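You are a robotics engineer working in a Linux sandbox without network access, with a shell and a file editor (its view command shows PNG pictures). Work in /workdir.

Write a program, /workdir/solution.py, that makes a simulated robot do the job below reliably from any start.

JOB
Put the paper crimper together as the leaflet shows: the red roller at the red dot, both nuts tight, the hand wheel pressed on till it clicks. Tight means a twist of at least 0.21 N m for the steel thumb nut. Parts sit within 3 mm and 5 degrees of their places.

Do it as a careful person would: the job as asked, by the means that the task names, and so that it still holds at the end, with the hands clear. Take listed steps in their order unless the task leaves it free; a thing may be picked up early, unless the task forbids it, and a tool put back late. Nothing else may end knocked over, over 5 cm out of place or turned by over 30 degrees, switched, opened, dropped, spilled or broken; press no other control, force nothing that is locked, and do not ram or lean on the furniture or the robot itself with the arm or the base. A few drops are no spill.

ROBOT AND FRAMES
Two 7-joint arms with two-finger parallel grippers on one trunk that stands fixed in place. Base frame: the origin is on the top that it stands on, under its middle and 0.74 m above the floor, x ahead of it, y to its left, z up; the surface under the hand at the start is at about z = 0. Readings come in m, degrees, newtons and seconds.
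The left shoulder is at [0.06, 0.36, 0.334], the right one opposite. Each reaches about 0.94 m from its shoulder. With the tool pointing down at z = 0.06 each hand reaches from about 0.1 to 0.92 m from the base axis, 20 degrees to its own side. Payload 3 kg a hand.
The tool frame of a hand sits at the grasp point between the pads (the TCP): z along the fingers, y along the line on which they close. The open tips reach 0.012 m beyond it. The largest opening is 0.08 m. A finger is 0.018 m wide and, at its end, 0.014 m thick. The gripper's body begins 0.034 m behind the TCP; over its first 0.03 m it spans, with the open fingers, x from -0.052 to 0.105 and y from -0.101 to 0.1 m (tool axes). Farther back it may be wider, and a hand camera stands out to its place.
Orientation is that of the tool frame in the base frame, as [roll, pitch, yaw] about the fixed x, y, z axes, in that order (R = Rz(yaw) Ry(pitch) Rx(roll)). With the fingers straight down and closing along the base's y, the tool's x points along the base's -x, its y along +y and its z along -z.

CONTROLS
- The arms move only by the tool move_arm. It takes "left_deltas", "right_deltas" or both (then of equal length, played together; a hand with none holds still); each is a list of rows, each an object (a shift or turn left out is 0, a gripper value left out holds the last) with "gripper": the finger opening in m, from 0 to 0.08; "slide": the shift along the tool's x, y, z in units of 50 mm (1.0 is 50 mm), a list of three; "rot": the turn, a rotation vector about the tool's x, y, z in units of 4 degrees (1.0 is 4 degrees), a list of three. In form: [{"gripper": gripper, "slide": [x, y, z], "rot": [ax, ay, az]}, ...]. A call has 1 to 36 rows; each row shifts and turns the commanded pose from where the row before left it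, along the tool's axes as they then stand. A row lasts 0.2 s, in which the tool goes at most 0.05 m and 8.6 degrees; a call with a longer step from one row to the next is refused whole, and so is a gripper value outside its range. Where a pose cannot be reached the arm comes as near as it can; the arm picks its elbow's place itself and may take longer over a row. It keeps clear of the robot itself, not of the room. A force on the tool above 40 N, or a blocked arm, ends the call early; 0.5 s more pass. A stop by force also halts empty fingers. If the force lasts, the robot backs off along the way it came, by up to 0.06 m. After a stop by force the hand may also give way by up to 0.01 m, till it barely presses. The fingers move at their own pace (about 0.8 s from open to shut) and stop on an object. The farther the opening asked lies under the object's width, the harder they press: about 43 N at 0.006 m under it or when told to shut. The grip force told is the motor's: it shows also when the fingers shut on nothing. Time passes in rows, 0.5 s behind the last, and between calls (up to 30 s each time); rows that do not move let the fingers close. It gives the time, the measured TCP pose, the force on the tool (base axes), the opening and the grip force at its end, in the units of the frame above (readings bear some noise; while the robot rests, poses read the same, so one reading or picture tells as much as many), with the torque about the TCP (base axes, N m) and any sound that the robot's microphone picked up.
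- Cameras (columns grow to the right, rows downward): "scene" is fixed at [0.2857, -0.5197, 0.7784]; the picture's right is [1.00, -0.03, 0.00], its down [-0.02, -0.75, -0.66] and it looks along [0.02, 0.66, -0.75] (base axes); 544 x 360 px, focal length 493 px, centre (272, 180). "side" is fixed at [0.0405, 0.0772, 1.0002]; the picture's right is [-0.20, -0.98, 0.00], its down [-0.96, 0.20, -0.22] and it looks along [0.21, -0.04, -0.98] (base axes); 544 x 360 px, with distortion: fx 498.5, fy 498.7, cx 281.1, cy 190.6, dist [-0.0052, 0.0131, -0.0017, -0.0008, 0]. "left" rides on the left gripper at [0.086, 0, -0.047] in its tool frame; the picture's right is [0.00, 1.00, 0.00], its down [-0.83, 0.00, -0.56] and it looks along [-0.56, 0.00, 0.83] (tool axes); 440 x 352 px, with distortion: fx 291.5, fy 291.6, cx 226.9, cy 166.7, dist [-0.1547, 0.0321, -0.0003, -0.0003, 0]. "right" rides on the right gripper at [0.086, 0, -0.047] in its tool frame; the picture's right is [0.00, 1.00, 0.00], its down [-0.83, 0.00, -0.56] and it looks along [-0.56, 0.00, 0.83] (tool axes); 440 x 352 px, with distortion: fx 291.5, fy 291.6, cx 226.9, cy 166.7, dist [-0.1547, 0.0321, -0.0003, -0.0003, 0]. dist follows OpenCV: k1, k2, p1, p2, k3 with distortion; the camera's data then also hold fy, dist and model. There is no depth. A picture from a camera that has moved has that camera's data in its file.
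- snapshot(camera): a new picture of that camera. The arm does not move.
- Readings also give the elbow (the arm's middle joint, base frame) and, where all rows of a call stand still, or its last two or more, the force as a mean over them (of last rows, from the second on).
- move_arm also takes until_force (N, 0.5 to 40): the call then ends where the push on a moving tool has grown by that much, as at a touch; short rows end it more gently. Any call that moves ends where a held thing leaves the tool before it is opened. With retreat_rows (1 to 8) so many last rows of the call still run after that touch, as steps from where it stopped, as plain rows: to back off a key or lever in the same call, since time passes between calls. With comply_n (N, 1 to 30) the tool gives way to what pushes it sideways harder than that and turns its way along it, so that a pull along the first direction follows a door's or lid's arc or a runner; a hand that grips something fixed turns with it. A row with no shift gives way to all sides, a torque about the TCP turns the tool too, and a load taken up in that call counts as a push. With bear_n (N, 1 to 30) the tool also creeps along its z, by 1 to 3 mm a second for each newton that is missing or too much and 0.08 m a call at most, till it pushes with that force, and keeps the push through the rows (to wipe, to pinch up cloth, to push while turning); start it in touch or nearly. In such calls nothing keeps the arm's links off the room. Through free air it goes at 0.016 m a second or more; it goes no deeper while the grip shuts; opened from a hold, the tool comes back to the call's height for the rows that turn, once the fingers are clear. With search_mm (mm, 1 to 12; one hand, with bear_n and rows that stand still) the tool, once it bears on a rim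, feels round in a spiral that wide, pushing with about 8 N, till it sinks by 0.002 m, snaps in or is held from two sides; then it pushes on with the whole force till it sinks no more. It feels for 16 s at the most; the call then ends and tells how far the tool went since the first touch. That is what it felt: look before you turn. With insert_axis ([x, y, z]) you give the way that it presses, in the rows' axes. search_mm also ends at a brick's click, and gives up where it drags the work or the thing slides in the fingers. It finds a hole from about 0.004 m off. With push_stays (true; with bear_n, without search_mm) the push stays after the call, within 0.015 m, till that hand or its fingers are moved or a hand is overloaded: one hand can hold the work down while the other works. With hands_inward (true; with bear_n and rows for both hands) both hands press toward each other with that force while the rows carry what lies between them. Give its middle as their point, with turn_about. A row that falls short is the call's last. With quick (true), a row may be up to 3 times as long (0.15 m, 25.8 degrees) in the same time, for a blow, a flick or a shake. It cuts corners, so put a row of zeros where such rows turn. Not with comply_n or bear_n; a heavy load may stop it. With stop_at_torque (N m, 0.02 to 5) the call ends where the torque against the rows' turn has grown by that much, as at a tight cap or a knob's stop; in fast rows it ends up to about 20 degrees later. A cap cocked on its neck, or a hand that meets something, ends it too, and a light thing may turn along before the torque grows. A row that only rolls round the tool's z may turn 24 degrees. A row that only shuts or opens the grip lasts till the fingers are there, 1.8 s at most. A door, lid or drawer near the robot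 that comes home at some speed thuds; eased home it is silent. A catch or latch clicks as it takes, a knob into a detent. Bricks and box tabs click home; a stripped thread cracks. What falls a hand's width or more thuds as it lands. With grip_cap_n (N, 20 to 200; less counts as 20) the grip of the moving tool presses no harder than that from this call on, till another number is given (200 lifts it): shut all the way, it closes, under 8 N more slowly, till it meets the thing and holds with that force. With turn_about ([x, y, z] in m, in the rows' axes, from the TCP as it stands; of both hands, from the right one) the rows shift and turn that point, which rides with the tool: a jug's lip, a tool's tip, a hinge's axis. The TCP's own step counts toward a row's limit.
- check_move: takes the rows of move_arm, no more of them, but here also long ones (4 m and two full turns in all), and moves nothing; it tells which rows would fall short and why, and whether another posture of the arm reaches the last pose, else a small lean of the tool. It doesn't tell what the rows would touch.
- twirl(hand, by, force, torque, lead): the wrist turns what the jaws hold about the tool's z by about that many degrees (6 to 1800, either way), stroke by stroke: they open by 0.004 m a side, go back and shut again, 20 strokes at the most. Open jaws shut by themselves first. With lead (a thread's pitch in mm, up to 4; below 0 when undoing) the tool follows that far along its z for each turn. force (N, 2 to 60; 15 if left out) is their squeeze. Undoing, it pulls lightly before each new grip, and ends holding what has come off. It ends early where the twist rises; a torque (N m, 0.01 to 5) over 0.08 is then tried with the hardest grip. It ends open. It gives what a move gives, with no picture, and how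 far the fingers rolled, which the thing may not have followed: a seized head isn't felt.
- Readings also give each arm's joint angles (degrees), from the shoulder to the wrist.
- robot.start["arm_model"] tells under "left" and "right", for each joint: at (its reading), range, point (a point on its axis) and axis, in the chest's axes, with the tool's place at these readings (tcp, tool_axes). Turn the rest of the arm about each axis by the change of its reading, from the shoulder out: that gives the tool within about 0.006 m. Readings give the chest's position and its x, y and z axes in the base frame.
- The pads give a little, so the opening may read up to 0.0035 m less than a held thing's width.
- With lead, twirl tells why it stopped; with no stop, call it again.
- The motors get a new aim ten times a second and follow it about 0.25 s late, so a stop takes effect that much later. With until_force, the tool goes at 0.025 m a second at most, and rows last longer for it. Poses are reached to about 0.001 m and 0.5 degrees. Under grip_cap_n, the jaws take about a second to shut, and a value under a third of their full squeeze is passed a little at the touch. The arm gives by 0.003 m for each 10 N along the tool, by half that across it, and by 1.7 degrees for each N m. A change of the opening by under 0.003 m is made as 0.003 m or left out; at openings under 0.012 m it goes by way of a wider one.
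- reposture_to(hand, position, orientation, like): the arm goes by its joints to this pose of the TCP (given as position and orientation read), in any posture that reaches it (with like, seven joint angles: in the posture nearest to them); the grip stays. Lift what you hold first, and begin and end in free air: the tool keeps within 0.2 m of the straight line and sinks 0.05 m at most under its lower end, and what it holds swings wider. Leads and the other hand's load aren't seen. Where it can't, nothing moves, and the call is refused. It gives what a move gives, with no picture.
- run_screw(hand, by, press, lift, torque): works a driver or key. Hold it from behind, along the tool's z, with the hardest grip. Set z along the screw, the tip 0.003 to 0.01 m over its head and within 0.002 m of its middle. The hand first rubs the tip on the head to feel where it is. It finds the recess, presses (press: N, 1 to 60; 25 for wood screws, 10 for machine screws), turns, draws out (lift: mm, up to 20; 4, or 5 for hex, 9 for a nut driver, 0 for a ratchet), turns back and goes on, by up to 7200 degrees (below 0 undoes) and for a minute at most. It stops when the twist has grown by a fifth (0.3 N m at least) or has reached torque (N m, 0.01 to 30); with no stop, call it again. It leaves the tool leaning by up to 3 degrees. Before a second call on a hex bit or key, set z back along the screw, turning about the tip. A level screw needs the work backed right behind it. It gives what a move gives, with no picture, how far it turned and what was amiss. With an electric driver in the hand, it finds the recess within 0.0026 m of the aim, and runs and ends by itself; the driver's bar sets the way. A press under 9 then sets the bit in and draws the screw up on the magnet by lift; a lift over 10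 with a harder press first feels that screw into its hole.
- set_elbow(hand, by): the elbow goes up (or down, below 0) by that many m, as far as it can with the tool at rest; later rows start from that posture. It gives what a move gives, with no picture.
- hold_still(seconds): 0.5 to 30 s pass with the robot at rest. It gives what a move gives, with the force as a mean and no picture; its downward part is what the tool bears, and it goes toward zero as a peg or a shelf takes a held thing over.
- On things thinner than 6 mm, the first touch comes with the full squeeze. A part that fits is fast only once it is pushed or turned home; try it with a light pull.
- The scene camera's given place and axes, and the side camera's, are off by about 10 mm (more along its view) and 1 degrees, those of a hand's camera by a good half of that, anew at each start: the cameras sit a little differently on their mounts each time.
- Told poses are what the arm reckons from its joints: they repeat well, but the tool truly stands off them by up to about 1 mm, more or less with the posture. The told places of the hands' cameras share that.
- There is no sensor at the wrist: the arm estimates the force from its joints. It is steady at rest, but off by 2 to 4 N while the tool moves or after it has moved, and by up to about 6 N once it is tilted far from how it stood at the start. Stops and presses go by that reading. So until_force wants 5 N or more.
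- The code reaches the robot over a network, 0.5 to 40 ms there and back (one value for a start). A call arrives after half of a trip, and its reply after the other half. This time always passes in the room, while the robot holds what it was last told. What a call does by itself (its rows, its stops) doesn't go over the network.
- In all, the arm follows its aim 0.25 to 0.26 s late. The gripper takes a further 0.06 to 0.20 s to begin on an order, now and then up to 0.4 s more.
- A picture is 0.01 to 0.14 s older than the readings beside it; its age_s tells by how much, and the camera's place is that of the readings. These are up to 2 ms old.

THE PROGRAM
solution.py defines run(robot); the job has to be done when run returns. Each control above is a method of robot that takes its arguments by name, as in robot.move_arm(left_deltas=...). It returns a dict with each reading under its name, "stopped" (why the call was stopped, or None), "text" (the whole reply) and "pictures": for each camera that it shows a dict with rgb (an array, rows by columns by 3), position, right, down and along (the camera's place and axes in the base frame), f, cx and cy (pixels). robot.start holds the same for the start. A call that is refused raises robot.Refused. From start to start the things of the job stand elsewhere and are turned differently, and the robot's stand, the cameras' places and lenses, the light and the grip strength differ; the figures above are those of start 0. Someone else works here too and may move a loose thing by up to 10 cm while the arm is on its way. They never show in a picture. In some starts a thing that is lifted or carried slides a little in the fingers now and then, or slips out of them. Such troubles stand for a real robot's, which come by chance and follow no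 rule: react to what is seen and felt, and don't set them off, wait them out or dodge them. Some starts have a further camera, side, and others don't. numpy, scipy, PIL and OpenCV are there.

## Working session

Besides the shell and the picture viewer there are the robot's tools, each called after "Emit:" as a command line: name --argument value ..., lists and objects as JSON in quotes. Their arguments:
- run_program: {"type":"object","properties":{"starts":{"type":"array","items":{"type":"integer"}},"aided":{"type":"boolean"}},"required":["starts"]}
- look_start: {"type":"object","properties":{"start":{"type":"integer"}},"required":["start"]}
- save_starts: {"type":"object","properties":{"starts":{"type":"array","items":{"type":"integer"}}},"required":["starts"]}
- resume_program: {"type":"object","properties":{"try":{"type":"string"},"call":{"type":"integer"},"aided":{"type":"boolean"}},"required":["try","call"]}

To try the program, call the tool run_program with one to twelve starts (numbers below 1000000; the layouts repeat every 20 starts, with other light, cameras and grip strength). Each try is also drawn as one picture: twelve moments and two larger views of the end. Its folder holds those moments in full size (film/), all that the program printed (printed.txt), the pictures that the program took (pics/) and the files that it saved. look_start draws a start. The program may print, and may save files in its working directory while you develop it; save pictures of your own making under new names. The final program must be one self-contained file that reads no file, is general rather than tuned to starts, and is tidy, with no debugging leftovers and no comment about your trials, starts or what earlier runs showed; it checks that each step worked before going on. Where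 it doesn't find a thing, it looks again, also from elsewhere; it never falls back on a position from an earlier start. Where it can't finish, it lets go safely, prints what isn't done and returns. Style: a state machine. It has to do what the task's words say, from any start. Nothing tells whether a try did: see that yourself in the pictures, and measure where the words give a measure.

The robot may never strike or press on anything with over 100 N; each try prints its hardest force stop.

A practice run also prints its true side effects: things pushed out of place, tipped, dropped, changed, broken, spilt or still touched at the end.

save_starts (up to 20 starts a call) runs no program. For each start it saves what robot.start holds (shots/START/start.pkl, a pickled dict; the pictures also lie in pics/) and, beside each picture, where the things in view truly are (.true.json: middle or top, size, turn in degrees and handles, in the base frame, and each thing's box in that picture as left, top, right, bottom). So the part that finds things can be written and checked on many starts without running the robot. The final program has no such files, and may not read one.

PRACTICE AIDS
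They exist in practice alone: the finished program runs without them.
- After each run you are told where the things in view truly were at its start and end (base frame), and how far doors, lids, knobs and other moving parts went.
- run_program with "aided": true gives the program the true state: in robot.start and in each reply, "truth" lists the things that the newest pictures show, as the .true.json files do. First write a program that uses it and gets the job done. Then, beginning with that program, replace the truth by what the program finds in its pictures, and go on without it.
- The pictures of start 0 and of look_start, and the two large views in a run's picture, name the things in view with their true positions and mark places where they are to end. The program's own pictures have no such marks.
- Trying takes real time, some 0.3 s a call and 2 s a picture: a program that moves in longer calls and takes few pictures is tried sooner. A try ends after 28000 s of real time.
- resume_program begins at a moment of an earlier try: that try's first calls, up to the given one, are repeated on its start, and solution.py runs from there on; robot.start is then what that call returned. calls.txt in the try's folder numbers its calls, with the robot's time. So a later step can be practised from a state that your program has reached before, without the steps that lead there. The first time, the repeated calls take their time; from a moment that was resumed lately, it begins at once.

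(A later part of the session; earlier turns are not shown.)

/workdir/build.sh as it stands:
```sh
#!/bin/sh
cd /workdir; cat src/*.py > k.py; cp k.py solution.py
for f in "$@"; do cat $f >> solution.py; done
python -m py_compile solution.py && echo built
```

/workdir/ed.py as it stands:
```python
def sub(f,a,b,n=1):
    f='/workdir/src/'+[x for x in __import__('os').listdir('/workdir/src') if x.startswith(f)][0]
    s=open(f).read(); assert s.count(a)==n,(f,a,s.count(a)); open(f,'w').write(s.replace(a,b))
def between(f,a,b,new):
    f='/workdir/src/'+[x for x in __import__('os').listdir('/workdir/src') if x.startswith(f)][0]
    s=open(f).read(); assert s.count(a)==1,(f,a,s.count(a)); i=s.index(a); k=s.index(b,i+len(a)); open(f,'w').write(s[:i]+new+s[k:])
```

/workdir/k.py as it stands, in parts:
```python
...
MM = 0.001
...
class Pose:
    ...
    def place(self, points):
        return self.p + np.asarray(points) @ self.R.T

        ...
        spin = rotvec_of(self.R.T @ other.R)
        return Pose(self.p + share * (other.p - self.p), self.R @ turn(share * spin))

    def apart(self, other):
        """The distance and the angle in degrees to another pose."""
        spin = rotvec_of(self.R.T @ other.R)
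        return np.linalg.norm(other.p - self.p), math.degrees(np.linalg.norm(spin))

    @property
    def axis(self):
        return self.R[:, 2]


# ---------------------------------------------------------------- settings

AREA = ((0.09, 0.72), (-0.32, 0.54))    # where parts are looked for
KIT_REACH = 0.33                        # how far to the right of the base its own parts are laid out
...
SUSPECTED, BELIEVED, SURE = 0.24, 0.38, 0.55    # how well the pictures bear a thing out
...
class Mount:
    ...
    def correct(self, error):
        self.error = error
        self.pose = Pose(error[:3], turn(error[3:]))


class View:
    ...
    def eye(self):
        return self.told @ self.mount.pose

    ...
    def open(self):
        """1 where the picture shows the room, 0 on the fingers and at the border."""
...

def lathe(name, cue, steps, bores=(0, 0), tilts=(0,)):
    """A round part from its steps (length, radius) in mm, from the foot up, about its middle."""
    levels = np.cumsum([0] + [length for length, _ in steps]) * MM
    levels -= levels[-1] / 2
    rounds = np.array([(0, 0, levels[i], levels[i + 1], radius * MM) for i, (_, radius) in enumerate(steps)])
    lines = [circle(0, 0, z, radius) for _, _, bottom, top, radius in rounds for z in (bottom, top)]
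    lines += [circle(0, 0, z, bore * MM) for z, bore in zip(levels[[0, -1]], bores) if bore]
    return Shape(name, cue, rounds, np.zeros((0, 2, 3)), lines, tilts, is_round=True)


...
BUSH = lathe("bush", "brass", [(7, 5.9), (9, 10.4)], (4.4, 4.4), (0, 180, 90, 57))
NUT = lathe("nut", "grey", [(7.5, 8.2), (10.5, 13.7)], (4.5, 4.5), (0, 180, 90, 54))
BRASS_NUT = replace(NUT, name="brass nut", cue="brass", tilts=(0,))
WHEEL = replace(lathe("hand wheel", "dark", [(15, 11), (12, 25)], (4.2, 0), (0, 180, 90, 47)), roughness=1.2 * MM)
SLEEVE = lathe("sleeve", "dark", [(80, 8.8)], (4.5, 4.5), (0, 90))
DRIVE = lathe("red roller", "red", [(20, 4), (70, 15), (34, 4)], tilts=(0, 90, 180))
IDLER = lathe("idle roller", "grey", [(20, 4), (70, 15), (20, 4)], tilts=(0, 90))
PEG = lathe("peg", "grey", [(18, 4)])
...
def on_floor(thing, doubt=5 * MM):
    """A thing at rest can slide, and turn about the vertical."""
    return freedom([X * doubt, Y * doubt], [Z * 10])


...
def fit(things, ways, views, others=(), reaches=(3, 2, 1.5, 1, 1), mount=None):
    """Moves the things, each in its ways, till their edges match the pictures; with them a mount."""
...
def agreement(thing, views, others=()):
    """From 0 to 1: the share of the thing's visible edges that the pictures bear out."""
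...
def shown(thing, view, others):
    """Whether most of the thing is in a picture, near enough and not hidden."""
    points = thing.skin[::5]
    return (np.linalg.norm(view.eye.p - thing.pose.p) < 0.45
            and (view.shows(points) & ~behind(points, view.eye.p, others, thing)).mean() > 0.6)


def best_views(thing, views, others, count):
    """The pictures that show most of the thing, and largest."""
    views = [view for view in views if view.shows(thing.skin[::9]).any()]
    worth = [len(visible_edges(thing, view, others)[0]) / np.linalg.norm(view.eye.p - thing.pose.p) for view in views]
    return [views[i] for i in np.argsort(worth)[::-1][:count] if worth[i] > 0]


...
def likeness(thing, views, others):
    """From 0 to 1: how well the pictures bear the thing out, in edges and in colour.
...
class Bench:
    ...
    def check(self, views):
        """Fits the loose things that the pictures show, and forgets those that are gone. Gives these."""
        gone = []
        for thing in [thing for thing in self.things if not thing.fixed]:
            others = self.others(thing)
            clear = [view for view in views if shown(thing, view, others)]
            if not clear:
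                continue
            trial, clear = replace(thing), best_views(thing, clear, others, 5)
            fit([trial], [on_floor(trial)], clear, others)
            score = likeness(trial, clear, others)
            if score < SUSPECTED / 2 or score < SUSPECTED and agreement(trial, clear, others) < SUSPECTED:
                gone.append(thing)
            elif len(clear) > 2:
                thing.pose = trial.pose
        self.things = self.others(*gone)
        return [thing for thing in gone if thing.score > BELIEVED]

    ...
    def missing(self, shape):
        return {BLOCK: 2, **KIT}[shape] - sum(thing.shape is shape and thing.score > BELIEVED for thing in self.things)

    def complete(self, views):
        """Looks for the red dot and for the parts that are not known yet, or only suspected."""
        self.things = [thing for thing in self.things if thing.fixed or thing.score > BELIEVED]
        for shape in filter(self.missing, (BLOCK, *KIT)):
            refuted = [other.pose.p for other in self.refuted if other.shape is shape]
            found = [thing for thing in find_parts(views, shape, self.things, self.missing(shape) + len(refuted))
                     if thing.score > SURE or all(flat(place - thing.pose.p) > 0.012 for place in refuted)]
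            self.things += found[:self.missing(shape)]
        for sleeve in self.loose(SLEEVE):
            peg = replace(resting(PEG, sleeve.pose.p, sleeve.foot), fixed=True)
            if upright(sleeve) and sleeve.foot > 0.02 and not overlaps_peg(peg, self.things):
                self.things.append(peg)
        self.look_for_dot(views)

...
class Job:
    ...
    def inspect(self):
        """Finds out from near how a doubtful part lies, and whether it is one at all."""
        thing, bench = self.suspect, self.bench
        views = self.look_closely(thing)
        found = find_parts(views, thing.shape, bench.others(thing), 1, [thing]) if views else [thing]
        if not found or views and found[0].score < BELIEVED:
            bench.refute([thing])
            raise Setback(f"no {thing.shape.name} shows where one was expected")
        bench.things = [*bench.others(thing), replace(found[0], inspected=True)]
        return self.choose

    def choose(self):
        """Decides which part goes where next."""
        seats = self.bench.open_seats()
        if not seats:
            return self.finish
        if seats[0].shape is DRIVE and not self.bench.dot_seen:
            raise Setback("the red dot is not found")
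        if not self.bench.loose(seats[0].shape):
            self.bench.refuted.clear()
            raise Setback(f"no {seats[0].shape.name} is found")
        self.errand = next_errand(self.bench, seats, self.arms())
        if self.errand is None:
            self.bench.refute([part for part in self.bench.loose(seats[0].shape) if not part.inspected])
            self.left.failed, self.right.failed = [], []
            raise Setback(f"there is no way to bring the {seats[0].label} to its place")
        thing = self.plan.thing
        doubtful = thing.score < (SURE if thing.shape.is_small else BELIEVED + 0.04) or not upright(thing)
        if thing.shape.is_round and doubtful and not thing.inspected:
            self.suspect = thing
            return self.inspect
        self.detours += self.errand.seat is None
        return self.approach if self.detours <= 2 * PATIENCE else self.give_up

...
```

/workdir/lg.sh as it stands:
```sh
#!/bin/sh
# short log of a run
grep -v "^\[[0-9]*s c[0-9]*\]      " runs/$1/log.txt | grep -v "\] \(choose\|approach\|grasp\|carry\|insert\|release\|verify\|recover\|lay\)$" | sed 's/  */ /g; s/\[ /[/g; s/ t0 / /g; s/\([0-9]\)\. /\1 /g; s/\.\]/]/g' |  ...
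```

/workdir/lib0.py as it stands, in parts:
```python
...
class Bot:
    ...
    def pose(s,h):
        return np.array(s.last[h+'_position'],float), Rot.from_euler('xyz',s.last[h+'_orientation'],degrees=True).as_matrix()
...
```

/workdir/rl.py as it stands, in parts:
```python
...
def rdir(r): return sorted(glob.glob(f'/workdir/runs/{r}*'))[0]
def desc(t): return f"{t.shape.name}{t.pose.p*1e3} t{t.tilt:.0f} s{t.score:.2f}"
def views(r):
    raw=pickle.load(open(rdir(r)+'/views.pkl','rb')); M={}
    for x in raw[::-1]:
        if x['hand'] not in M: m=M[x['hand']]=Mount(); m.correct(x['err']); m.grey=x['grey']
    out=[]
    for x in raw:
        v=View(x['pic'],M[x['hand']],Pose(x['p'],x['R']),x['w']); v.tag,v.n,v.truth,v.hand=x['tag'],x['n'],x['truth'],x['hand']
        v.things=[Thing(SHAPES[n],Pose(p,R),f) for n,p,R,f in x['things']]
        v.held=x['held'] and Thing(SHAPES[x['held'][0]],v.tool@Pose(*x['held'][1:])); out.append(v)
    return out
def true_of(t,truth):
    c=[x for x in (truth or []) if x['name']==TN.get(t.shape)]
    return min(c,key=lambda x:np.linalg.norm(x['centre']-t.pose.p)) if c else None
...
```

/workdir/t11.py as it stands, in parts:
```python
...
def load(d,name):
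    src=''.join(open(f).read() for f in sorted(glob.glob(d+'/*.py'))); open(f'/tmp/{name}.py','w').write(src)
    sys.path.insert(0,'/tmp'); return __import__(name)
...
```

View /tmp/m.png

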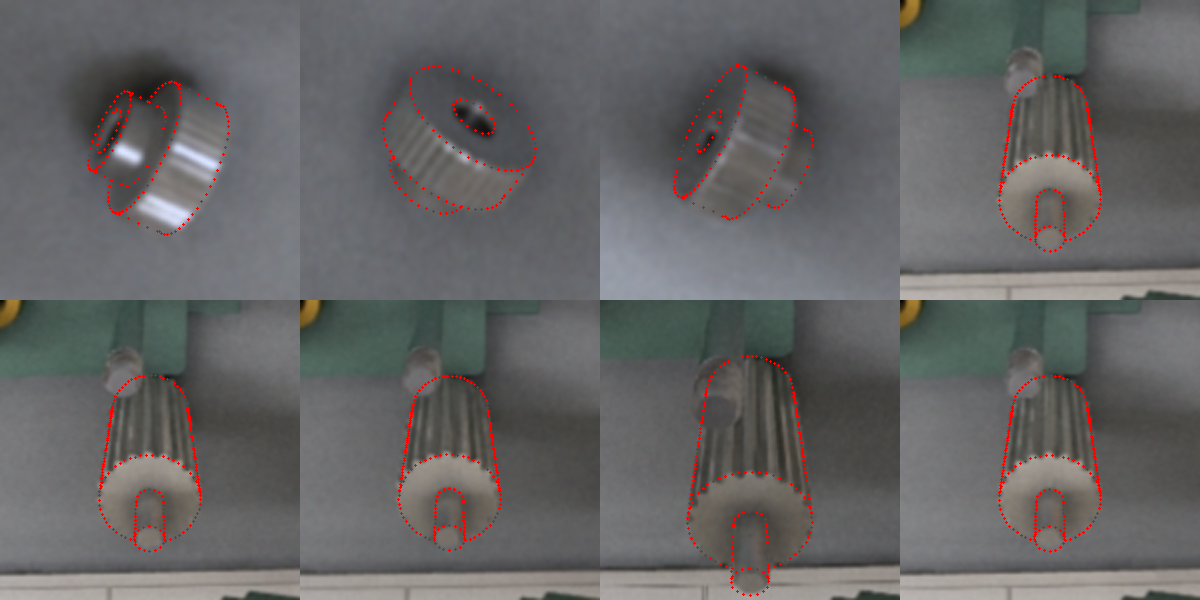

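```bash
cd /workdir && cat > t39.py <<'EOF'
from rl import *; import k
def setF(V,F):
    k.FAINT=F
    for v in V: v.__dict__.pop('grain',None)
Fs=(0.025,0.017,0.012,0.008)
def sc(t,V,o):
    r=[]
    for F in Fs: setF(V,F); r.append(likeness(t,V,o))
    setF(V,0.025); return ' '.join('%.2f'%x for x in r)
def noise(v):
    dx, dy = (cv2.Scharr(v.image, cv2.CV_32F, i, 1 - i) / 32 for i in (1, 0)); return np.percentile(np.sqrt((dx*dx+dy*dy).mean(2)),25)
for r in sys.argv[1:] if (sys:=__import__('sys')) else ():
    A=views(r); print(r,'noise %.4f'%np.median([noise(v) for v in A[:14]]))
    groups=[list(g) for _,g in itertools.groupby(A,key=lambda v:v.tag)]
    seen=set()
    for gi,G in enumerate(groups):
        if G[0].tag not in('inspect','approach'): continue
        prev=groups[gi-1]
        for t in G[0].things:
            if t.shape in (NUT,IDLER) and not t.fixed:
                o=[x for x in G[0].things if x is not t]; x=true_of(t,G[-1].truth); ok=x and np.linalg.norm(x['centre']-t.pose.p)<0.004
                key=(t.shape.name,*(t.pose.p/0.01).round(),G[0].tag)
                V=[v for v in G if shown(t,v,o) and np.linalg.norm(v.eye.p-t.pose.p)<0.26]
                if V and key not in seen:
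                    seen.add(key); tr=replace(t); fit([tr],[on_floor(tr)],V,o)
                    far=best_views(tr,[v for v in A if v.tag in('begin','survey') and v.n<G[0].n][-14:],o,7)
                    print('  ',G[0].n,G[0].tag[:3],'TRUE ' if ok else 'GHOST',desc(t)[:-6],len(V),'|',sc(tr,V,o),'| far',sc(t,far,o),flush=True)
EOF
export OMP_NUM_THREADS=1 OPENBLAS_NUM_THREADS=1; timeout 500 python t39.py 035_start14 035_start5 035_start4 035_start2 035_start7 034_start14 034_start9 034_start0 032_start17
```

```text
035_start14 noise 0.0076
   81 app TRUE  idle roller[509.3 147.2  55. ] t0 1 | 0.41 0.43 0.44 0.45 | far 0.56 0.57 0.58 0.59
   219 ins TRUE  nut[225.1 -70.    9. ] t0 3 | 0.52 0.55 0.57 0.58 | far 0.64 0.66 0.67 0.67
   236 app TRUE  nut[225.1 -70.    9. ] t0 2 | 0.51 0.54 0.56 0.57 | far 0.64 0.66 0.67 0.67
   261 app TRUE  nut[282.4 304.1   9. ] t0 1 | 0.63 0.65 0.66 0.66 | far 0.64 0.67 0.69 0.70
   293 app TRUE  nut[225.  -69.8   9. ] t0 2 | 0.53 0.56 0.58 0.59 | far 0.60 0.63 0.64 0.65
   354 ins TRUE  nut[310.3 187.6   9. ] t180 3 | 0.46 0.48 0.50 0.51 | far 0.35 0.37 0.39 0.41
   371 app TRUE  nut[310.4 187.8   9. ] t180 2 | 0.45 0.47 0.49 0.50 | far 0.34 0.37 0.39 0.40
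   392 ins GHOST nut[254.9  40.5  13.7] t90 3 | 0.12 0.15 0.17 0.19 | far 0.03 0.05 0.08 0.11
   663 ins GHOST nut[ 440.6 -328.3   27. ] t0 3 | 0.08 0.10 0.12 0.14 | far 0.26 0.28 0.29 0.30Traceback (most recent call last):
  File "/workdir/t39.py", line 13, in <module>
    A=views(r); print(r,'noise %.4f'%np.median([noise(v) for v in A[:14]]))
                                                ~~~~~^^^
  File "/workdir/t39.py", line 11, in noise
    dx, dy = (cv2.Scharr(v.image, cv2.CV_32F, i, 1 - i) / 32 for i in (1, 0)); return np.percentile(np.sqrt((dx*dx+dy*dy).mean(2)),25)
    ^^^^^^
  File "/workdir/t39.py", line 11, in <genexpr>
    dx, dy = (cv2.Scharr(v.image, cv2.CV_32F, i, 1 - i) / 32 for i in (1, 0)); return np.percentile(np.sqrt((dx*dx+dy*dy).mean(2)),25)
                         ^^^^^^^
    val = self.func(instance)
  File "/workdir/k.py", line 257, in image
    return cv2.GaussianBlur(self.rgb, (0, 0), 0.6) / self.mount.grey.astype(np.float32)
                                                     ^^^^^^^^^^^^^^^^^^^^^^
AttributeError: 'NoneType' object has no attribute 'astype'
```

```bash
cd /workdir && python - <<'EOF'
import re
s=open('rl.py').read()
s=s.replace("    out=[]\n    for x in raw:","    for h,m in M.items():\n        if m.grey is None:\n            st=pickle.load(open(rdir(r)+'/states.pkl','rb'))[-1]['mounts'][h]; m.correct(st[0]); m.grey=st[1]\n    out=[]\n    for x in raw:")
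open('rl.py','w').write(s)
s=open('t39.py').read()
s=s.replace("""    for F in Fs: setF(V,F); r.append(likeness(t,V,o))
    setF(V,0.025); return""","""    for F,R in ((.025,0),(.025,.7),(.025,1.0),(.015,0),(.015,.7),(.015,1.0)): setF(V,F); t.shape.roughness=R*MM; r.append(likeness(t,V,o))
    t.shape.roughness=0; setF(V,0.025); return""")
s=s.replace("key=(t.shape.name,*(t.pose.p/0.01).round(),G[0].tag)","key=(t.shape.name,*(t.pose.p/0.003).round(),G[0].tag)")
s=s.replace("groups=[list(g) for _,g in itertools.groupby(A,key=lambda v:v.tag)]","groups=[list(g) for _,g in itertools.groupby(A,key=lambda v:(v.tag,len(v.things)))]")
s=s.replace("ok=x and np.linalg.norm(x['centre']-t.pose.p)<0.004","ok=x and np.linalg.norm(x['centre']-t.pose.p)<0.005")
open('t39.py','w').write(s)
EOF
export OMP_NUM_THREADS=1 OPENBLAS_NUM_THREADS=1; timeout 570 python t39.py 035_start14 035_start5 035_start4 035_start2 035_start7 034_start14 034_start9 034_start0 032_start17 | cut -c1-150
```

```text
035_start14 noise 0.0076
   81 app TRUE  idle roller[509.3 147.2  55. ] t0 1 | 0.41 0.41 0.43 0.44 0.44 0.46 | far 0.56 0.56 0.56 0.58 0.58 0.58
   219 ins TRUE  nut[225.1 -70.    9. ] t0 3 | 0.52 0.54 0.61 0.56 0.59 0.66 | far 0.64 0.64 0.64 0.66 0.66 0.66
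   236 app TRUE  nut[225.1 -70.    9. ] t0 2 | 0.51 0.57 0.62 0.55 0.61 0.66 | far 0.64 0.64 0.64 0.66 0.66 0.66
   261 app TRUE  nut[282.4 304.1   9. ] t0 1 | 0.63 0.71 0.75 0.65 0.73 0.78 | far 0.64 0.64 0.64 0.68 0.68 0.68
   354 ins TRUE  nut[310.3 187.6   9. ] t180 3 | 0.46 0.48 0.55 0.49 0.52 0.60 | far 0.35 0.35 0.35 0.38 0.38 0.38
   371 app TRUE  nut[310.4 187.8   9. ] t180 2 | 0.45 0.51 0.57 0.48 0.54 0.61 | far 0.34 0.34 0.34 0.37 0.37 0.37
   392 ins GHOST nut[254.9  40.5  13.7] t90 3 | 0.12 0.13 0.16 0.16 0.17 0.21 | far 0.03 0.03 0.03 0.06 0.06 0.06
   479 ins TRUE  nut[250.8  44.5  13.7] t90 3 | 0.32 0.34 0.39 0.36 0.38 0.44 | far 0.32 0.32 0.32 0.34 0.34 0.34
   663 ins GHOST nut[ 440.6 -328.3   27. ] t0 3 | 0.08 0.08 0.10 0.10 0.11 0.13 | far 0.26 0.26 0.26 0.28 0.28 0.28
035_start5 noise 0.0068
   90 ins TRUE  nut[300.9  97.2   9. ] t0 3 | 0.53 0.59 0.66 0.57 0.63 0.70 | far 0.70 0.70 0.70 0.72 0.72 0.72
   90 ins TRUE  nut[299.   40.5   9. ] t0 3 | 0.54 0.59 0.67 0.57 0.61 0.70 | far 0.70 0.70 0.70 0.72 0.72 0.72
   170 app TRUE  idle roller[454.5 146.5  55. ] t0 1 | 0.23 0.23 0.30 0.27 0.27 0.34 | far 0.52 0.52 0.52 0.54 0.54 0.54
   244 app TRUE  idle roller[454.5 146.9  55. ] t0 1 | 0.22 0.23 0.29 0.27 0.27 0.34 | far 0.54 0.54 0.54 0.56 0.56 0.56
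   379 app TRUE  nut[300.9  97.5   9. ] t0 1 | 0.53 0.53 0.57 0.56 0.56 0.60 | far 0.71 0.71 0.71 0.73 0.73 0.73
   459 app TRUE  nut[298.9  40.6   9. ] t0 2 | 0.56 0.61 0.67 0.60 0.64 0.70 | far 0.71 0.71 0.71 0.73 0.73 0.73
035_start4 noise 0.0045
   61 app TRUE  nut[317.9   6.6   9. ] t0 1 | 0.51 0.51 0.54 0.56 0.56 0.59 | far 0.70 0.70 0.70 0.72 0.72 0.72
   105 app TRUE  idle roller[362.6 208.8  55. ] t0 2 | 0.30 0.33 0.39 0.34 0.37 0.43 | far 0.49 0.49 0.49 0.52 0.52 0.52
   172 ins TRUE  nut[317.9   6.6   9. ] t0 1 | 0.49 0.50 0.56 0.55 0.56 0.62 | far 0.70 0.70 0.70 0.72 0.72 0.72
   211 app TRUE  nut[328.7 367.1   9. ] t0 1 | 0.41 0.41 0.44 0.45 0.45 0.48 | far 0.62 0.62 0.62 0.65 0.65 0.65
035_start2 noise 0.0066
   37 app TRUE  nut[472.6 154.1   9. ] t0 2 | 0.55 0.57 0.63 0.58 0.61 0.66 | far 0.63 0.63 0.63 0.65 0.65 0.65
   105 app TRUE  idle roller[481.7 276.1  61. ] t0 2 | 0.32 0.35 0.40 0.35 0.39 0.45 | far 0.54 0.54 0.54 0.56 0.56 0.56
   201 app TRUE  nut[303. -48.   9.] t0 2 | 0.56 0.58 0.61 0.59 0.61 0.64 | far 0.67 0.67 0.67 0.69 0.69 0.69
   353 ins TRUE  nut[299.8 265.2   9. ] t0 3 | 0.66 0.71 0.76 0.69 0.73 0.79 | far 0.03 0.03 0.03 0.06 0.06 0.06
   370 app TRUE  nut[300.2 265.    9. ] t0 2 | 0.61 0.67 0.71 0.64 0.70 0.74 | far 0.03 0.03 0.03 0.06 0.06 0.06
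035_start7 noise 0.0063
   37 app TRUE  nut[334.9 162.9   9. ] t0 2 | 0.50 0.52 0.57 0.54 0.57 0.61 | far 0.64 0.64 0.64 0.67 0.67 0.67
   136 app TRUE  idle roller[581.6 369.8  55. ] t0 2 | 0.33 0.37 0.43 0.37 0.40 0.47 | far 0.49 0.49 0.49 0.52 0.52 0.52
   233 ins TRUE  nut[334.9 162.9   9. ] t0 2 | 0.48 0.49 0.54 0.53 0.54 0.60 | far 0.64 0.64 0.64 0.67 0.67 0.67
   233 ins TRUE  nut[257.  -37.4   9. ] t0 1 | 0.55 0.55 0.59 0.58 0.58 0.62 | far 0.63 0.63 0.63 0.65 0.65 0.65
   313 app TRUE  nut[257.  -37.4   9. ] t0 2 | 0.52 0.54 0.58 0.56 0.58 0.62 | far 0.63 0.63 0.63 0.65 0.65 0.65
034_start14 noise 0.0077
   89 app TRUE  idle roller[509.3 147.   55. ] t0 1 | 0.40 0.40 0.42 0.42 0.42 0.44 | far 0.53 0.53 0.53 0.54 0.54 0.54
   181 ins TRUE  nut[225. -70.   9.] t0 2 | 0.55 0.57 0.61 0.57 0.59 0.63 | far 0.62 0.62 0.62 0.66 0.66 0.66
   243 app TRUE  nut[225. -70.   9.] t0 1 | 0.39 0.42 0.49 0.44 0.47 0.54 | far 0.62 0.62 0.62 0.66 0.66 0.66
   344 ins TRUE  nut[282.3 304.3   9. ] t0 3 | 0.60 0.60 0.66 0.64 0.64 0.70 | far 0.64 0.64 0.64 0.68 0.68 0.68
   399 ins TRUE  idle roller[ 554.7 -214.7   54.8] t0 3 | 0.38 0.38 0.43 0.41 0.41 0.46 | far 0.03 0.03 0.03 0.07 0.07 0.07
034_start9 noise 0.0040
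   87 ins TRUE  idle roller[492.3 266.2  55. ] t0 2 | 0.37 0.38 0.43 0.40 0.41 0.47 | far 0.51 0.51 0.51 0.54 0.54 0.54
   87 ins TRUE  nut[285.  252.8   9. ] t0 1 | 0.55 0.56 0.60 0.57 0.58 0.63 | far 0.61 0.61 0.61 0.67 0.67 0.67
   101 app TRUE  idle roller[492.3 266.2  55. ] t0 1 | 0.40 0.41 0.45 0.43 0.44 0.48 | far 0.51 0.51 0.51 0.54 0.54 0.54
   101 app TRUE  nut[285.  252.8   9. ] t0 1 | 0.46 0.46 0.53 0.51 0.51 0.58 | far 0.61 0.61 0.61 0.67 0.67 0.67
   159 ins TRUE  nut[412.5  45.7   9. ] t0 1 | 0.46 0.46 0.51 0.52 0.52 0.57 | far 0.75 0.75 0.75 0.75 0.75 0.75
   173 app TRUE  nut[412.5  45.7   9. ] t0 1 | 0.61 0.61 0.65 0.61 0.61 0.65 | far 0.75 0.75 0.75 0.75 0.75 0.75
   571 app TRUE  nut[421.8  29.6   9. ] t0 2 | 0.55 0.60 0.64 0.58 0.63 0.67 | far 0.36 0.36 0.36 0.38 0.38 0.38
034_start0 noise 0.0062
   39 app TRUE  idle roller[392.5 102.3  55. ] t0 1 | 0.40 0.40 0.46 0.42 0.42 0.48 | far 0.50 0.50 0.50 0.52 0.52 0.52
   39 app TRUE  nut[254.9 141.7   9. ] t0 1 | 0.67 0.71 0.75 0.69 0.72 0.77 | far 0.73 0.73 0.73 0.74 0.74 0.74
   61 app TRUE  nut[236.1 -39.7   9. ] t0 1 | 0.61 0.61 0.64 0.62 0.62 0.65 | far 0.68 0.68 0.68 0.70 0.70 0.70
   140 ins TRUE  nut[ 465.1 -199.5    9. ] t0 3 | 0.62 0.66 0.73 0.64 0.68 0.75 | far 0.02 0.02 0.02 0.03 0.03 0.03
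   315 app TRUE  nut[ 464.9 -199.4    9. ] t0 2 | 0.55 0.60 0.65 0.57 0.63 0.68 | far 0.02 0.02 0.02 0.03 0.03 0.03
032_start17 noise 0.0055
   37 app TRUE  nut[327.  231.4   9. ] t0 1 | 0.51 0.54 0.59 0.54 0.58 0.63 | far 0.67 0.67 0.67 0.70 0.70 0.70
   59 app TRUE  idle roller[461.4 121.3  55. ] t0 2 | 0.30 0.32 0.37 0.33 0.35 0.41 | far 0.50 0.50 0.50 0.51 0.51 0.51
   78 ins TRUE  nut[327.  231.4   9. ] t0 2 | 0.60 0.60 0.66 0.61 0.61 0.68 | far 0.69 0.69 0.69 0.71 0.71 0.71
   78 ins TRUE  idle roller[315.  325.9  55.1] t0 3 | 0.44 0.44 0.52 0.46 0.46 0.54 | far 0.02 0.02 0.02 0.04 0.04 0.04
   129 app TRUE  idle roller[315.2 325.5  55. ] t0 2 | 0.34 0.36 0.42 0.37 0.39 0.45 | far 0.02 0.02 0.02 0.04 0.04 0.04
   248 ins TRUE  nut[338.2 -48.9   9. ] t0 2 | 0.56 0.59 0.64 0.59 0.62 0.67 | far 0.71 0.71 0.71 0.73 0.73 0.73
   298 app TRUE  nut[338.2 -48.9   9. ] t0 1 | 0.41 0.45 0.50 0.47 0.51 0.56 | far 0.71 0.71 0.71 0.73 0.73 0.73
```

```bash
cd /workdir && cat > /tmp/e.py <<'EOF'
from ed import *
sub('15','''def lathe(name, cue, steps, bores=(0, 0), tilts=(0,)):
    """A round part from its steps (length, radius) in mm, from the foot up, about its middle."""''','''def lathe(name, cue, steps, bores=(0, 0), tilts=(0,), roughness=0.0):
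    """A round part from its steps (length, radius), from the foot up, about its middle; all lengths in mm."""''')
sub('15','''lines, tilts, is_round=True)''','''lines, tilts, True, roughness * MM)''')
sub('15','''(4.5, 4.5), (0, 180, 90, 54))''','''(4.5, 4.5), (0, 180, 90, 54), roughness=1.0)''')
sub('15','''WHEEL = replace(lathe("hand wheel", "dark", [(15, 11), (12, 25)], (4.2, 0), (0, 180, 90, 47)), roughness=1.2 * MM)''',
'''WHEEL = lathe("hand wheel", "dark", [(15, 11), (12, 25)], (4.2, 0), (0, 180, 90, 47), roughness=1.2)''')
sub('15','''(34, 4)], tilts=(0, 90, 180))''','''(34, 4)], tilts=(0, 90, 180), roughness=1.0)''')
sub('15','''(20, 4)], tilts=(0, 90))''','''(20, 4)], tilts=(0, 90), roughness=1.0)''')
sub('15','''    @property
    def skin(self):
        return self.pose.place(self.shape.skin)
''','''    @property
    def believed(self):
        return self.inspected or self.score > BELIEVED

    @property
    def skin(self):
        return self.pose.place(self.shape.skin)
''')
sub('70','''            if score < SUSPECTED / 2 or score < SUSPECTED and agreement(trial, clear, others) < SUSPECTED:''',
'''            if score < SUSPECTED / 2 or max(score, agreement(trial, clear, others)) < 0.9 * SUSPECTED:''')
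sub('70','''        return [thing for thing in gone if thing.score > BELIEVED]''','''        return [thing for thing in gone if thing.believed]''')
sub('70','''sum(thing.shape is shape and thing.score > BELIEVED for thing in self.things)''','''sum(thing.shape is shape and thing.believed for thing in self.things)''')
sub('70','''if thing.fixed or thing.score > BELIEVED]''','''if thing.fixed or thing.believed]''')
sub('80','''        if not found or views and found[0].score < BELIEVED:''','''        if not found or views and found[0].score < (SUSPECTED + BELIEVED) / 2:''')
EOF
PYTHONPATH=. python /tmp/e.py; ./build.sh; grep -n "BELIEVED" src/*; ./lg.sh 035_start4 200 | grep -v REFUSED | sed -n '/upper bush/,$p' | head -30
```

```text
built
src/05_dims.py:11:SUSPECTED, BELIEVED, SURE = 0.24, 0.38, 0.55    # how well the pictures bear a thing out
src/15_shapes.py:172:        return self.inspected or self.score > BELIEVED
src/70_bench.py:86:        if not bases or trial[0].score < BELIEVED:
src/70_bench.py:89:        self.things = [self.base] + [slab for slab in trial[1:] if slab.score > BELIEVED]
src/70_bench.py:128:            if part.score > BELIEVED and self.missing(part.shape) and not overlaps(part, self.loose()):
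src/80_job.py:171:        if not found or views and found[0].score < (SUSPECTED + BELIEVED) / 2:
src/80_job.py:193:        doubtful = thing.score < (SURE if thing.shape.is_small else BELIEVED + 0.04) or not upright(thing)
[408s c229] PLAN 3s right bush[253 43.7 8 ] s0.53 -> ('upper bush', -15.5) cost 1.7 hold [0 0 14] | yaw-0 pit-0 o35 c0.1 | yaw40 pit-0 o35 c0.4
[408s c229] inspect
[418s c247] walls [754.3 533 ] dot True base [408 74.9 9 ] 90.0 hand wheel[486.7 47.4 13.5] s0.56; nut[317.9 6.6 9 ] s0.67; nut[328.7 367.1 9 ] s0.62; bush[239.6 -50.3 8 ] s0.76; bush[252.7 43.5 8 ] s
[439s c247] PLAN 20s right bush[239.6 -50.3 8 ] s0.76 -> ('upper bush', -15.5) cost 2.5 hold [0 0 14] | yaw-0 pit-0 o35 c0.9 | yaw40 pit-0 o35 c0.4
[444s c255] err [-0.9 0.2 0 ]
[454s c266] over seat [-0 0.1 -0 ]
[455s c269] seating 0.69 bush[407.9 59.4 109 ] s0.76 1
[455s c269] seating 0.69 bush[407.9 59.4 109 ] s1.00 1
[455s c269] true seat [0.1 0.6 0 ] 0
[458s c269] PLAN 3s right bush[252.7 43.5 8 ] s0.72 -> ('upper bush', 15.5) cost 1.7 hold [0 0 14] | yaw-0 pit-0 o35 c0.1 | yaw50 pit-0 o35 c0.4
[461s c277] err [-0.7 -0 0 ]
[464s c281] SETBACK the right hand did not arrive (stopped in row 6 (right hand): the held thing left the tool; the commanded pose is now the measured one)
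[465s c283] survey
[481s c305] walls [754.3 533 ] dot True base [408 74.9 9 ] 90.0 hand wheel[486.8 47.1 13.5] s0.56; nut[318 6.4 9 ] s0.67; nut[328.7 367.1 9 ] s0.62; bush[253.2 44.3 8 ] s0.65
[484s c305] PLAN 3s right bush[253.2 44.3 8 ] s0.65 -> ('upper bush', 15.5) cost 1.7 hold [0 0 14] | yaw-0 pit-0 o35 c0.1 | yaw50 pit-0 o35 c0.4
[489s c311] err [-1 -0.6 0 ]
[493s c318] SETBACK the right arm was stopped on its way (stopped (right hand): the held thing left the tool; the commanded pose is now the measured one)
[493s c318] survey
[525s c338] walls [754.3 533 ] dot True base [408 74.9 9 ] 90.0 hand wheel[486.6 47.1 13.5] s0.56; nut[317.9 6.6 9 ] s0.67; nut[328.7 367.1 9 ] s0.62; bush[268.3 65.1 10.4] t90 s0.54
[535s c338] PLAN 9s left bush[268.3 65.1 10.4] t90 s0.54 -> table[225 10 9.6] t21 cost 10.2 hold [2.5 0 10.9] | yaw162 pit-44 o35 c4.4 | yaw135 pit25 o35 c3.7
[535s c338] inspect
[546s c354] walls [754.3 533 ] dot True base [408 74.9 9 ] 90.0 hand wheel[486.6 47.1 13.5] s0.56; nut[317.9 6.6 9 ] s0.67; nut[328.7 367.1 9 ] s0.62; bush[268 65.3 10.4] t90 s0.66
[552s c354] PLAN 6s left bush[268 65.3 10.4] t90 s0.66 -> table[225 10 9.6] t21 cost 12.5 hold [-1.2 0 11.1] | yaw162 pit-48 o35 c6.0 | yaw135 pit21 o35 c3.5
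[558s c364] err [-0.2 -0.4 -0.6]
[573s c417] SETBACK the left arm finds no clear way
[582s c453] SETBACK the left arm finds no clear way
[592s c489] SETBACK the left arm finds no clear way
[605s c521] SETBACK the left arm finds no clear way
[615s c557] SETBACK the left arm finds no clear way
[621s c577] SETBACK the left arm finds no clear way
```

```bash
cd /workdir; ./build.sh dev.py
```

```text
built
```

Emit:
run_program --starts '[3,4,14,10,16,19]' --aided true

```text
start 3: the program ran to its end; ended at 934 s after 417 calls; force stops 0; side effects: none; picture: runs/038_start3/film.png
truly, at the start (base frame, m): brass bush middle [0.275, 0.255, 0.008], turned -58.0 degrees; brass bush middle [0.472, 0.151, 0.008], turned 93.0 degrees; spacer sleeve middle [0.491, 0.42, 0.066], turned -98.0 degrees; idle roller middle [0.428, 0.267, 0.055], turned 3.0 degrees; brass bush middle [0.414, 0.144, 0.026], turned 54.0 degrees; brass bush middle [0.439, 0.189, 0.026], turned -82.0 degrees; spacer sleeve middle [0.491, -0.101, 0.066], turned -82.0 degrees; drive roller middle [0.472, 0.082, 0.062], turned -95.0 degrees; bearing plate middle [0.227, 0.289, 0.005], turned 80.0 degrees; steel thumb nut middle [0.349, 0.387, 0.009], turned -178.0 degrees; steel thumb nut middle [0.251, -0.007, 0.009], turned -79.0 degrees; hand wheel middle [0.499, 0.253, 0.014], turned -10.0 degrees; paper crimper leaflet middle [0.646, 0.189, 0.133], turned -89.0 degrees; parts block middle [0.456, 0.394, 0.022], turned -98.0 degrees; parts block middle [0.456, -0.075, 0.022], turned -82.0 degrees
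truly, at the end (base frame, m): brass bush middle [0.408, 0.191, 0.109], turned -28.0 degrees; brass bush middle [0.408, 0.16, 0.109], turned 158.0 degrees; spacer sleeve middle [0.407, 0.241, 0.058], turned -69.0 degrees; idle roller middle [0.408, 0.19, 0.062], turned 63.0 degrees; brass bush middle [0.408, 0.16, 0.019], turned 3.0 degrees; brass bush middle [0.408, 0.19, 0.019], turned -110.0 degrees; spacer sleeve middle [0.408, 0.109, 0.058], turned -32.0 degrees; drive roller middle [0.408, 0.16, 0.069], turned -95.0 degrees; bearing plate middle [0.408, 0.175, 0.103], turned 90.0 degrees; steel thumb nut middle [0.408, 0.241, 0.117], turned 152.0 degrees; steel thumb nut middle [0.408, 0.109, 0.117], turned -108.0 degrees; hand wheel middle [0.408, 0.16, 0.133], turned 131.0 degrees
lower bush: in place
lower bush: in place
red roller: in place
idle roller: in place
sleeve: in place
sleeve: in place
plate: in place
upper bush: in place
upper bush: in place
thumb nut: in place
thumb nut: in place
hand wheel: in place
The crimper is put together.

start 4: the program ran to its end; ended at 946 s after 425 calls; force stops 0; side effects: none; picture: runs/038_start4/film.png
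truly, at the start (base frame, m): brass bush middle [0.23, -0.013, 0.008], turned 151.0 degrees; brass bush middle [0.253, 0.044, 0.008], turned -15.0 degrees; spacer sleeve middle [0.497, 0.333, 0.066], turned -108.0 degrees; idle roller middle [0.363, 0.209, 0.055], turned 4.0 degrees; brass bush middle [0.34, 0.095, 0.008], turned 7.0 degrees; brass bush middle [0.39, 0.14, 0.026], turned 163.0 degrees; spacer sleeve middle [0.426, -0.165, 0.066], turned -74.0 degrees; drive roller middle [0.399, -0.025, 0.066], turned 76.0 degrees; bearing plate middle [0.255, 0.231, 0.005], turned 118.0 degrees; steel thumb nut middle [0.329, 0.367, 0.009], turned -8.0 degrees; steel thumb nut middle [0.318, 0.007, 0.009], turned -175.0 degrees; hand wheel middle [0.487, 0.048, 0.014], turned 132.0 degrees; paper crimper leaflet middle [0.649, 0.086, 0.133], turned -91.0 degrees; parts block middle [0.458, 0.314, 0.022], turned -108.0 degrees; parts block middle [0.388, -0.144, 0.022], turned -74.0 degrees
truly, at the end (base frame, m): brass bush middle [0.408, 0.09, 0.019], turned 31.0 degrees; brass bush middle [0.408, 0.091, 0.109], turned 35.0 degrees; spacer sleeve middle [0.408, 0.141, 0.058], turned -70.0 degrees; idle roller middle [0.408, 0.09, 0.062], turned 74.0 degrees; brass bush middle [0.408, 0.06, 0.019], turned 46.0 degrees; brass bush middle [0.408, 0.06, 0.109], turned 61.0 degrees; spacer sleeve middle [0.408, 0.009, 0.058], turned -26.0 degrees; drive roller middle [0.408, 0.06, 0.069], turned 56.0 degrees; bearing plate middle [0.409, 0.075, 0.103], turned 90.0 degrees; steel thumb nut middle [0.408, 0.141, 0.117], turned -37.0 degrees; steel thumb nut middle [0.408, 0.009, 0.117], turned 160.0 degrees; hand wheel middle [0.408, 0.06, 0.133], turned -48.0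 degrees
lower bush: in place
lower bush: in place
red roller: in place
idle roller: in place
sleeve: in place
sleeve: in place
plate: in place
upper bush: in place
upper bush: in place
thumb nut: in place
thumb nut: in place
hand wheel: in place
The crimper is put together.

start 14: the program ran to its end; ended at 1497 s after 787 calls; force stops 0; side effects: none; picture: runs/038_start14/film.png
truly, at the start (base frame, m): brass bush middle [0.349, 0.028, 0.008], turned -68.0 degrees; brass bush middle [0.377, 0.371, 0.008], turned -18.0 degrees; spacer sleeve middle [0.479, 0.316, 0.066], turned -90.0 degrees; idle roller middle [0.509, 0.147, 0.055], turned 12.0 degrees; brass bush middle [0.425, 0.052, 0.026], turned 97.0 degrees; brass bush middle [0.263, -0.054, 0.008], turned -56.0 degrees; spacer sleeve middle [0.485, -0.129, 0.066], turned -60.0 degrees; drive roller middle [0.494, 0.008, 0.062], turned 102.0 degrees; bearing plate middle [0.234, 0.1, 0.005], turned -141.0 degrees; steel thumb nut middle [0.282, 0.304, 0.009], turned 78.0 degrees; steel thumb nut middle [0.225, -0.07, 0.009], turned -57.0 degrees; hand wheel middle [0.494, 0.067, 0.014], turned 90.0 degrees; parts block middle [0.448, 0.285, 0.022], turned -90.0 degrees; paper crimper leaflet middle [0.642, 0.087, 0.133], turned -90.0 degrees; brass thumb nut middle [0.508, -0.33, 0.009], turned 90.0 degrees; parts block middle [0.443, -0.118, 0.022], turned -60.0 degrees
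truly, at the end (base frame, m): brass bush middle [0.408, 0.091, 0.109], turned 111.0 degrees; brass bush middle [0.408, 0.091, 0.019], turned -127.0 degrees; spacer sleeve middle [0.408, 0.141, 0.058], turned 136.0 degrees; idle roller middle [0.408, 0.091, 0.062], turned 82.0 degrees; brass bush middle [0.408, 0.06, 0.019], turned 116.0 degrees; brass bush middle [0.408, 0.06, 0.109], turned -12.0 degrees; spacer sleeve middle [0.408, 0.009, 0.058], turned -9.0 degrees; drive roller middle [0.408, 0.06, 0.069], turned 102.0 degrees; bearing plate middle [0.408, 0.075, 0.103], turned -90.0 degrees; steel thumb nut middle [0.408, 0.009, 0.117], turned 35.0 degrees; steel thumb nut middle [0.408, 0.141, 0.117], turned -77.0 degrees; hand wheel middle [0.408, 0.06, 0.133], turned 166.0 degrees
lower bush: in place
lower bush: in place
red roller: in place
idle roller: in place
sleeve: in place
sleeve: in place
plate: in place
upper bush: in place
upper bush: in place
thumb nut: in place
thumb nut: in place
approach: the hand wheel is no longer where it was
carry: the right hand did not arrive (stopped in row 5 (right hand): the held thing left the tool; the commanded pose is now the measured one)
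hand wheel: in place
The crimper is put together.

start 10: the program ran to its end; ended at 1056 s after 519 calls; force stops 0; side effects: none; picture: runs/038_start10/film.png
truly, at the start (base frame, m): brass bush middle [0.317, -0.052, 0.008], turned -26.0 degrees; brass bush middle [0.304, 0.081, 0.008], turned 54.0 degrees; spacer sleeve middle [0.436, 0.327, 0.066], turned -87.0 degrees; idle roller middle [0.402, 0.13, 0.055], turned -94.0 degrees; brass bush middle [0.485, -0.215, 0.008], turned -177.0 degrees; brass bush middle [0.227, -0.125, 0.008], turned -26.0 degrees; spacer sleeve middle [0.45, -0.134, 0.066], turned -75.0 degrees; drive roller middle [0.453, 0.007, 0.062], turned 157.0 degrees; bearing plate middle [0.245, 0.256, 0.005], turned 123.0 degrees; steel thumb nut middle [0.194, 0.053, 0.009], turned -84.0 degrees; steel thumb nut middle [0.147, -0.002, 0.009], turned -179.0 degrees; hand wheel middle [0.447, 0.07, 0.014], turned 92.0 degrees; paper crimper leaflet middle [0.601, 0.087, 0.133], turned -90.0 degrees; parts block middle [0.407, 0.294, 0.022], turned -87.0 degrees; parts block middle [0.412, -0.112, 0.022], turned -75.0 degrees; brass thumb nut middle [0.458, -0.33, 0.009], turned 90.0 degrees
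truly, at the end (base frame, m): brass bush middle [0.358, 0.09, 0.019], turned -168.0 degrees; brass bush middle [0.358, 0.059, 0.019], turned 164.0 degrees; spacer sleeve middle [0.358, 0.141, 0.058], turned -56.0 degrees; idle roller middle [0.358, 0.09, 0.062], turned -24.0 degrees; brass bush middle [0.359, 0.059, 0.109], turned 178.0 degrees; brass bush middle [0.358, 0.09, 0.109], turned 115.0 degrees; spacer sleeve middle [0.358, 0.008, 0.058], turned -25.0 degrees; drive roller middle [0.359, 0.059, 0.069], turned 158.0 degrees; bearing plate middle [0.358, 0.075, 0.103], turned 90.0 degrees; steel thumb nut middle [0.358, 0.009, 0.117], turned -147.0 degrees; steel thumb nut middle [0.358, 0.141, 0.117], turned -10.0 degrees; hand wheel middle [0.359, 0.059, 0.133], turned -88.0 degrees
lower bush: in place
lower bush: in place
red roller: in place
idle roller: in place
sleeve: in place
sleeve: in place
approach: the plate is no longer where it was
plate: in place
upper bush: in place
upper bush: in place
thumb nut: in place
thumb nut: in place
hand wheel: in place
The crimper is put together.

start 16: the program ran to its end; ended at 1071 s after 524 calls; force stops 0; side effects: none; picture: runs/038_start16/film.png
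truly, at the start (base frame, m): brass bush middle [0.321, 0.415, 0.008], turned -6.0 degrees; brass bush middle [0.248, 0.114, 0.008], turned 39.0 degrees; spacer sleeve middle [0.429, 0.366, 0.066], turned -90.0 degrees; idle roller middle [0.262, 0.313, 0.055], turned -39.0 degrees; brass bush middle [0.235, -0.078, 0.026], turned -126.0 degrees; brass bush middle [0.296, 0.009, 0.008], turned 1.0 degrees; spacer sleeve middle [0.37, -0.151, 0.066], turned -111.0 degrees; drive roller middle [0.451, 0.021, 0.062], turned 172.0 degrees; bearing plate middle [0.181, 0.163, 0.005], turned 120.0 degrees; steel thumb nut middle [0.415, 0.237, 0.009], turned 49.0 degrees; steel thumb nut middle [0.232, -0.089, 0.009], turned 145.0 degrees; hand wheel middle [0.441, 0.171, 0.014], turned -82.0 degrees; paper crimper leaflet middle [0.589, 0.134, 0.133], turned -89.0 degrees; parts block middle [0.398, 0.335, 0.022], turned -90.0 degrees
truly, at the end (base frame, m): brass bush middle [0.358, 0.141, 0.109], turned -7.0 degrees; brass bush middle [0.358, 0.11, 0.109], turned 80.0 degrees; spacer sleeve middle [0.358, 0.191, 0.058], turned 79.0 degrees; idle roller middle [0.358, 0.141, 0.062], turned -118.0 degrees; brass bush middle [0.358, 0.11, 0.019], turned -56.0 degrees; brass bush middle [0.358, 0.141, 0.019], turned -109.0 degrees; spacer sleeve middle [0.358, 0.059, 0.058], turned -59.0 degrees; drive roller middle [0.358, 0.11, 0.069], turned 172.0 degrees; bearing plate middle [0.358, 0.126, 0.103], turned 90.0 degrees; steel thumb nut middle [0.358, 0.059, 0.117], turned 8.0 degrees; steel thumb nut middle [0.358, 0.191, 0.117], turned 100.0 degrees; hand wheel middle [0.358, 0.11, 0.133], turned 67.0 degrees
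lower bush: in place
lower bush: in place
red roller: in place
idle roller: in place
sleeve: in place
sleeve: in place
plate: in place
upper bush: in place
upper bush: in place
thumb nut: in place
approach: the nut is no longer where it was
thumb nut: in place
hand wheel: in place
The crimper is put together.

start 19: the program crashed; ended at 883 s after 473 calls; force stops 0; side effects: none; picture: runs/038_start19/film.png
truly, at the start (base frame, m): brass bush middle [0.343, 0.305, 0.008], turned 116.0 degrees; brass bush middle [0.49, 0.234, 0.008], turned -4.0 degrees; spacer sleeve middle [0.486, 0.368, 0.066], turned -92.0 degrees; idle roller middle [0.458, 0.155, 0.055], turned 126.0 degrees; brass bush middle [0.356, 0.079, 0.008], turned 156.0 degrees; brass bush middle [0.31, 0.21, 0.008], turned -175.0 degrees; spacer sleeve middle [0.473, -0.107, 0.066], turned -94.0 degrees; drive roller middle [0.317, -0.023, 0.015], turned -94.0 degrees; bearing plate middle [0.247, 0.086, 0.005], turned -95.0 degrees; steel thumb nut middle [0.293, 0.256, 0.009], turned -106.0 degrees; steel thumb nut middle [0.26, -0.083, 0.009], turned 52.0 degrees; hand wheel middle [0.486, 0.031, 0.014], turned 77.0 degrees; paper crimper leaflet middle [0.639, 0.09, 0.133], turned -88.0 degrees; parts block middle [0.454, 0.338, 0.022], turned -92.0 degrees; parts block middle [0.444, -0.074, 0.022], turned -94.0 degrees
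truly, at the end (base frame, m): brass bush middle [0.408, 0.11, 0.019], turned -176.0 degrees; brass bush middle [0.49, 0.234, 0.008], turned -4.0 degrees; spacer sleeve middle [0.486, 0.368, 0.066], turned -92.0 degrees; idle roller middle [0.315, 0.385, 0.015], turned 0.0 degrees; brass bush middle [0.408, 0.141, 0.019], turned -165.0 degrees; brass bush middle [0.31, 0.21, 0.008], turned -175.0 degrees; spacer sleeve middle [0.473, -0.107, 0.066], turned -94.0 degrees; drive roller middle [0.407, 0.11, 0.069], turned 73.0 degrees; bearing plate middle [0.247, 0.086, 0.005], turned -95.0 degrees; steel thumb nut middle [0.293, 0.256, 0.009], turned -106.0 degrees; steel thumb nut middle [0.26, -0.083, 0.009], turned 52.0 degrees; hand wheel middle [0.486, 0.031, 0.014], turned 77.0 degrees; parts block middle [0.454, 0.338, 0.022], turned -92.0 degrees; paper crimper leaflet middle [0.639, 0.09, 0.133], turned -88.0 degrees
lower bush: in place
lower bush: in place
red roller: in place
approach: the right arm cannot get down there
Traceback (most recent call last):
  File "solution.py", line 2401, in run
    j.run()
    ~~~~~^^
  File "solution.py", line 1931, in run
    state = state()
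  File "solution.py", line 2357, in g
    try: r=f(self)
           ~^^^^^^
  File "solution.py", line 2082, in choose
    self.errand = next_errand(self.bench, seats, self.arms())
                  ~~~~~~~~~~~^^^^^^^^^^^^^^^^^^^^^^^^^^^^^^^^
  File "solution.py", line 1876, in next_errand
    or first(plan_rescue(bench, thing, arms) for thing in sorted(parts, key=lambda part: part.tilt)))
       ~~~~~^^^^^^^^^^^^^^^^^^^^^^^^^^^^^^^^^^^^^^^^^^^^^^^^^^^^^^^^^^^^^^^^^^^^^^^^^^^^^^^^^^^^^^^^
  File "solution.py", line 1855, in first
    return next(filter(None, results), None)
  File "solution.py", line 1876, in <genexpr>
    or first(plan_rescue(bench, thing, arms) for thing in sorted(parts, key=lambda part: part.tilt)))
             ~~~~~~~~~~~^^^^^^^^^^^^^^^^^^^^
  File "solution.py", line 1850, in plan_rescue
    return (plan_laying(bench, thing, arms, bench.others(thing))
            ~~~~~~~~~~~^^^^^^^^^^^^^^^^^^^^^^^^^^^^^^^^^^^^^^^^^
  File "solution.py", line 1806, in plan_laying
    plan = plan_move(thing, holds, Goals(goals), arms, around, enough=2.5)
  File "solution.py", line 2314, in plan_move
    watch(); return _plan_move(*a,**k)
    ~~~~~^^
  File "solution.py", line 2311, in watch
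    if time.process_time()-P0>LIMIT: log('WATCHDOG'); raise RuntimeError('watchdog')
                                                      ^^^^^^^^^^^^^^^^^^^^^^^^^^^^^^
RuntimeError: watchdog
```

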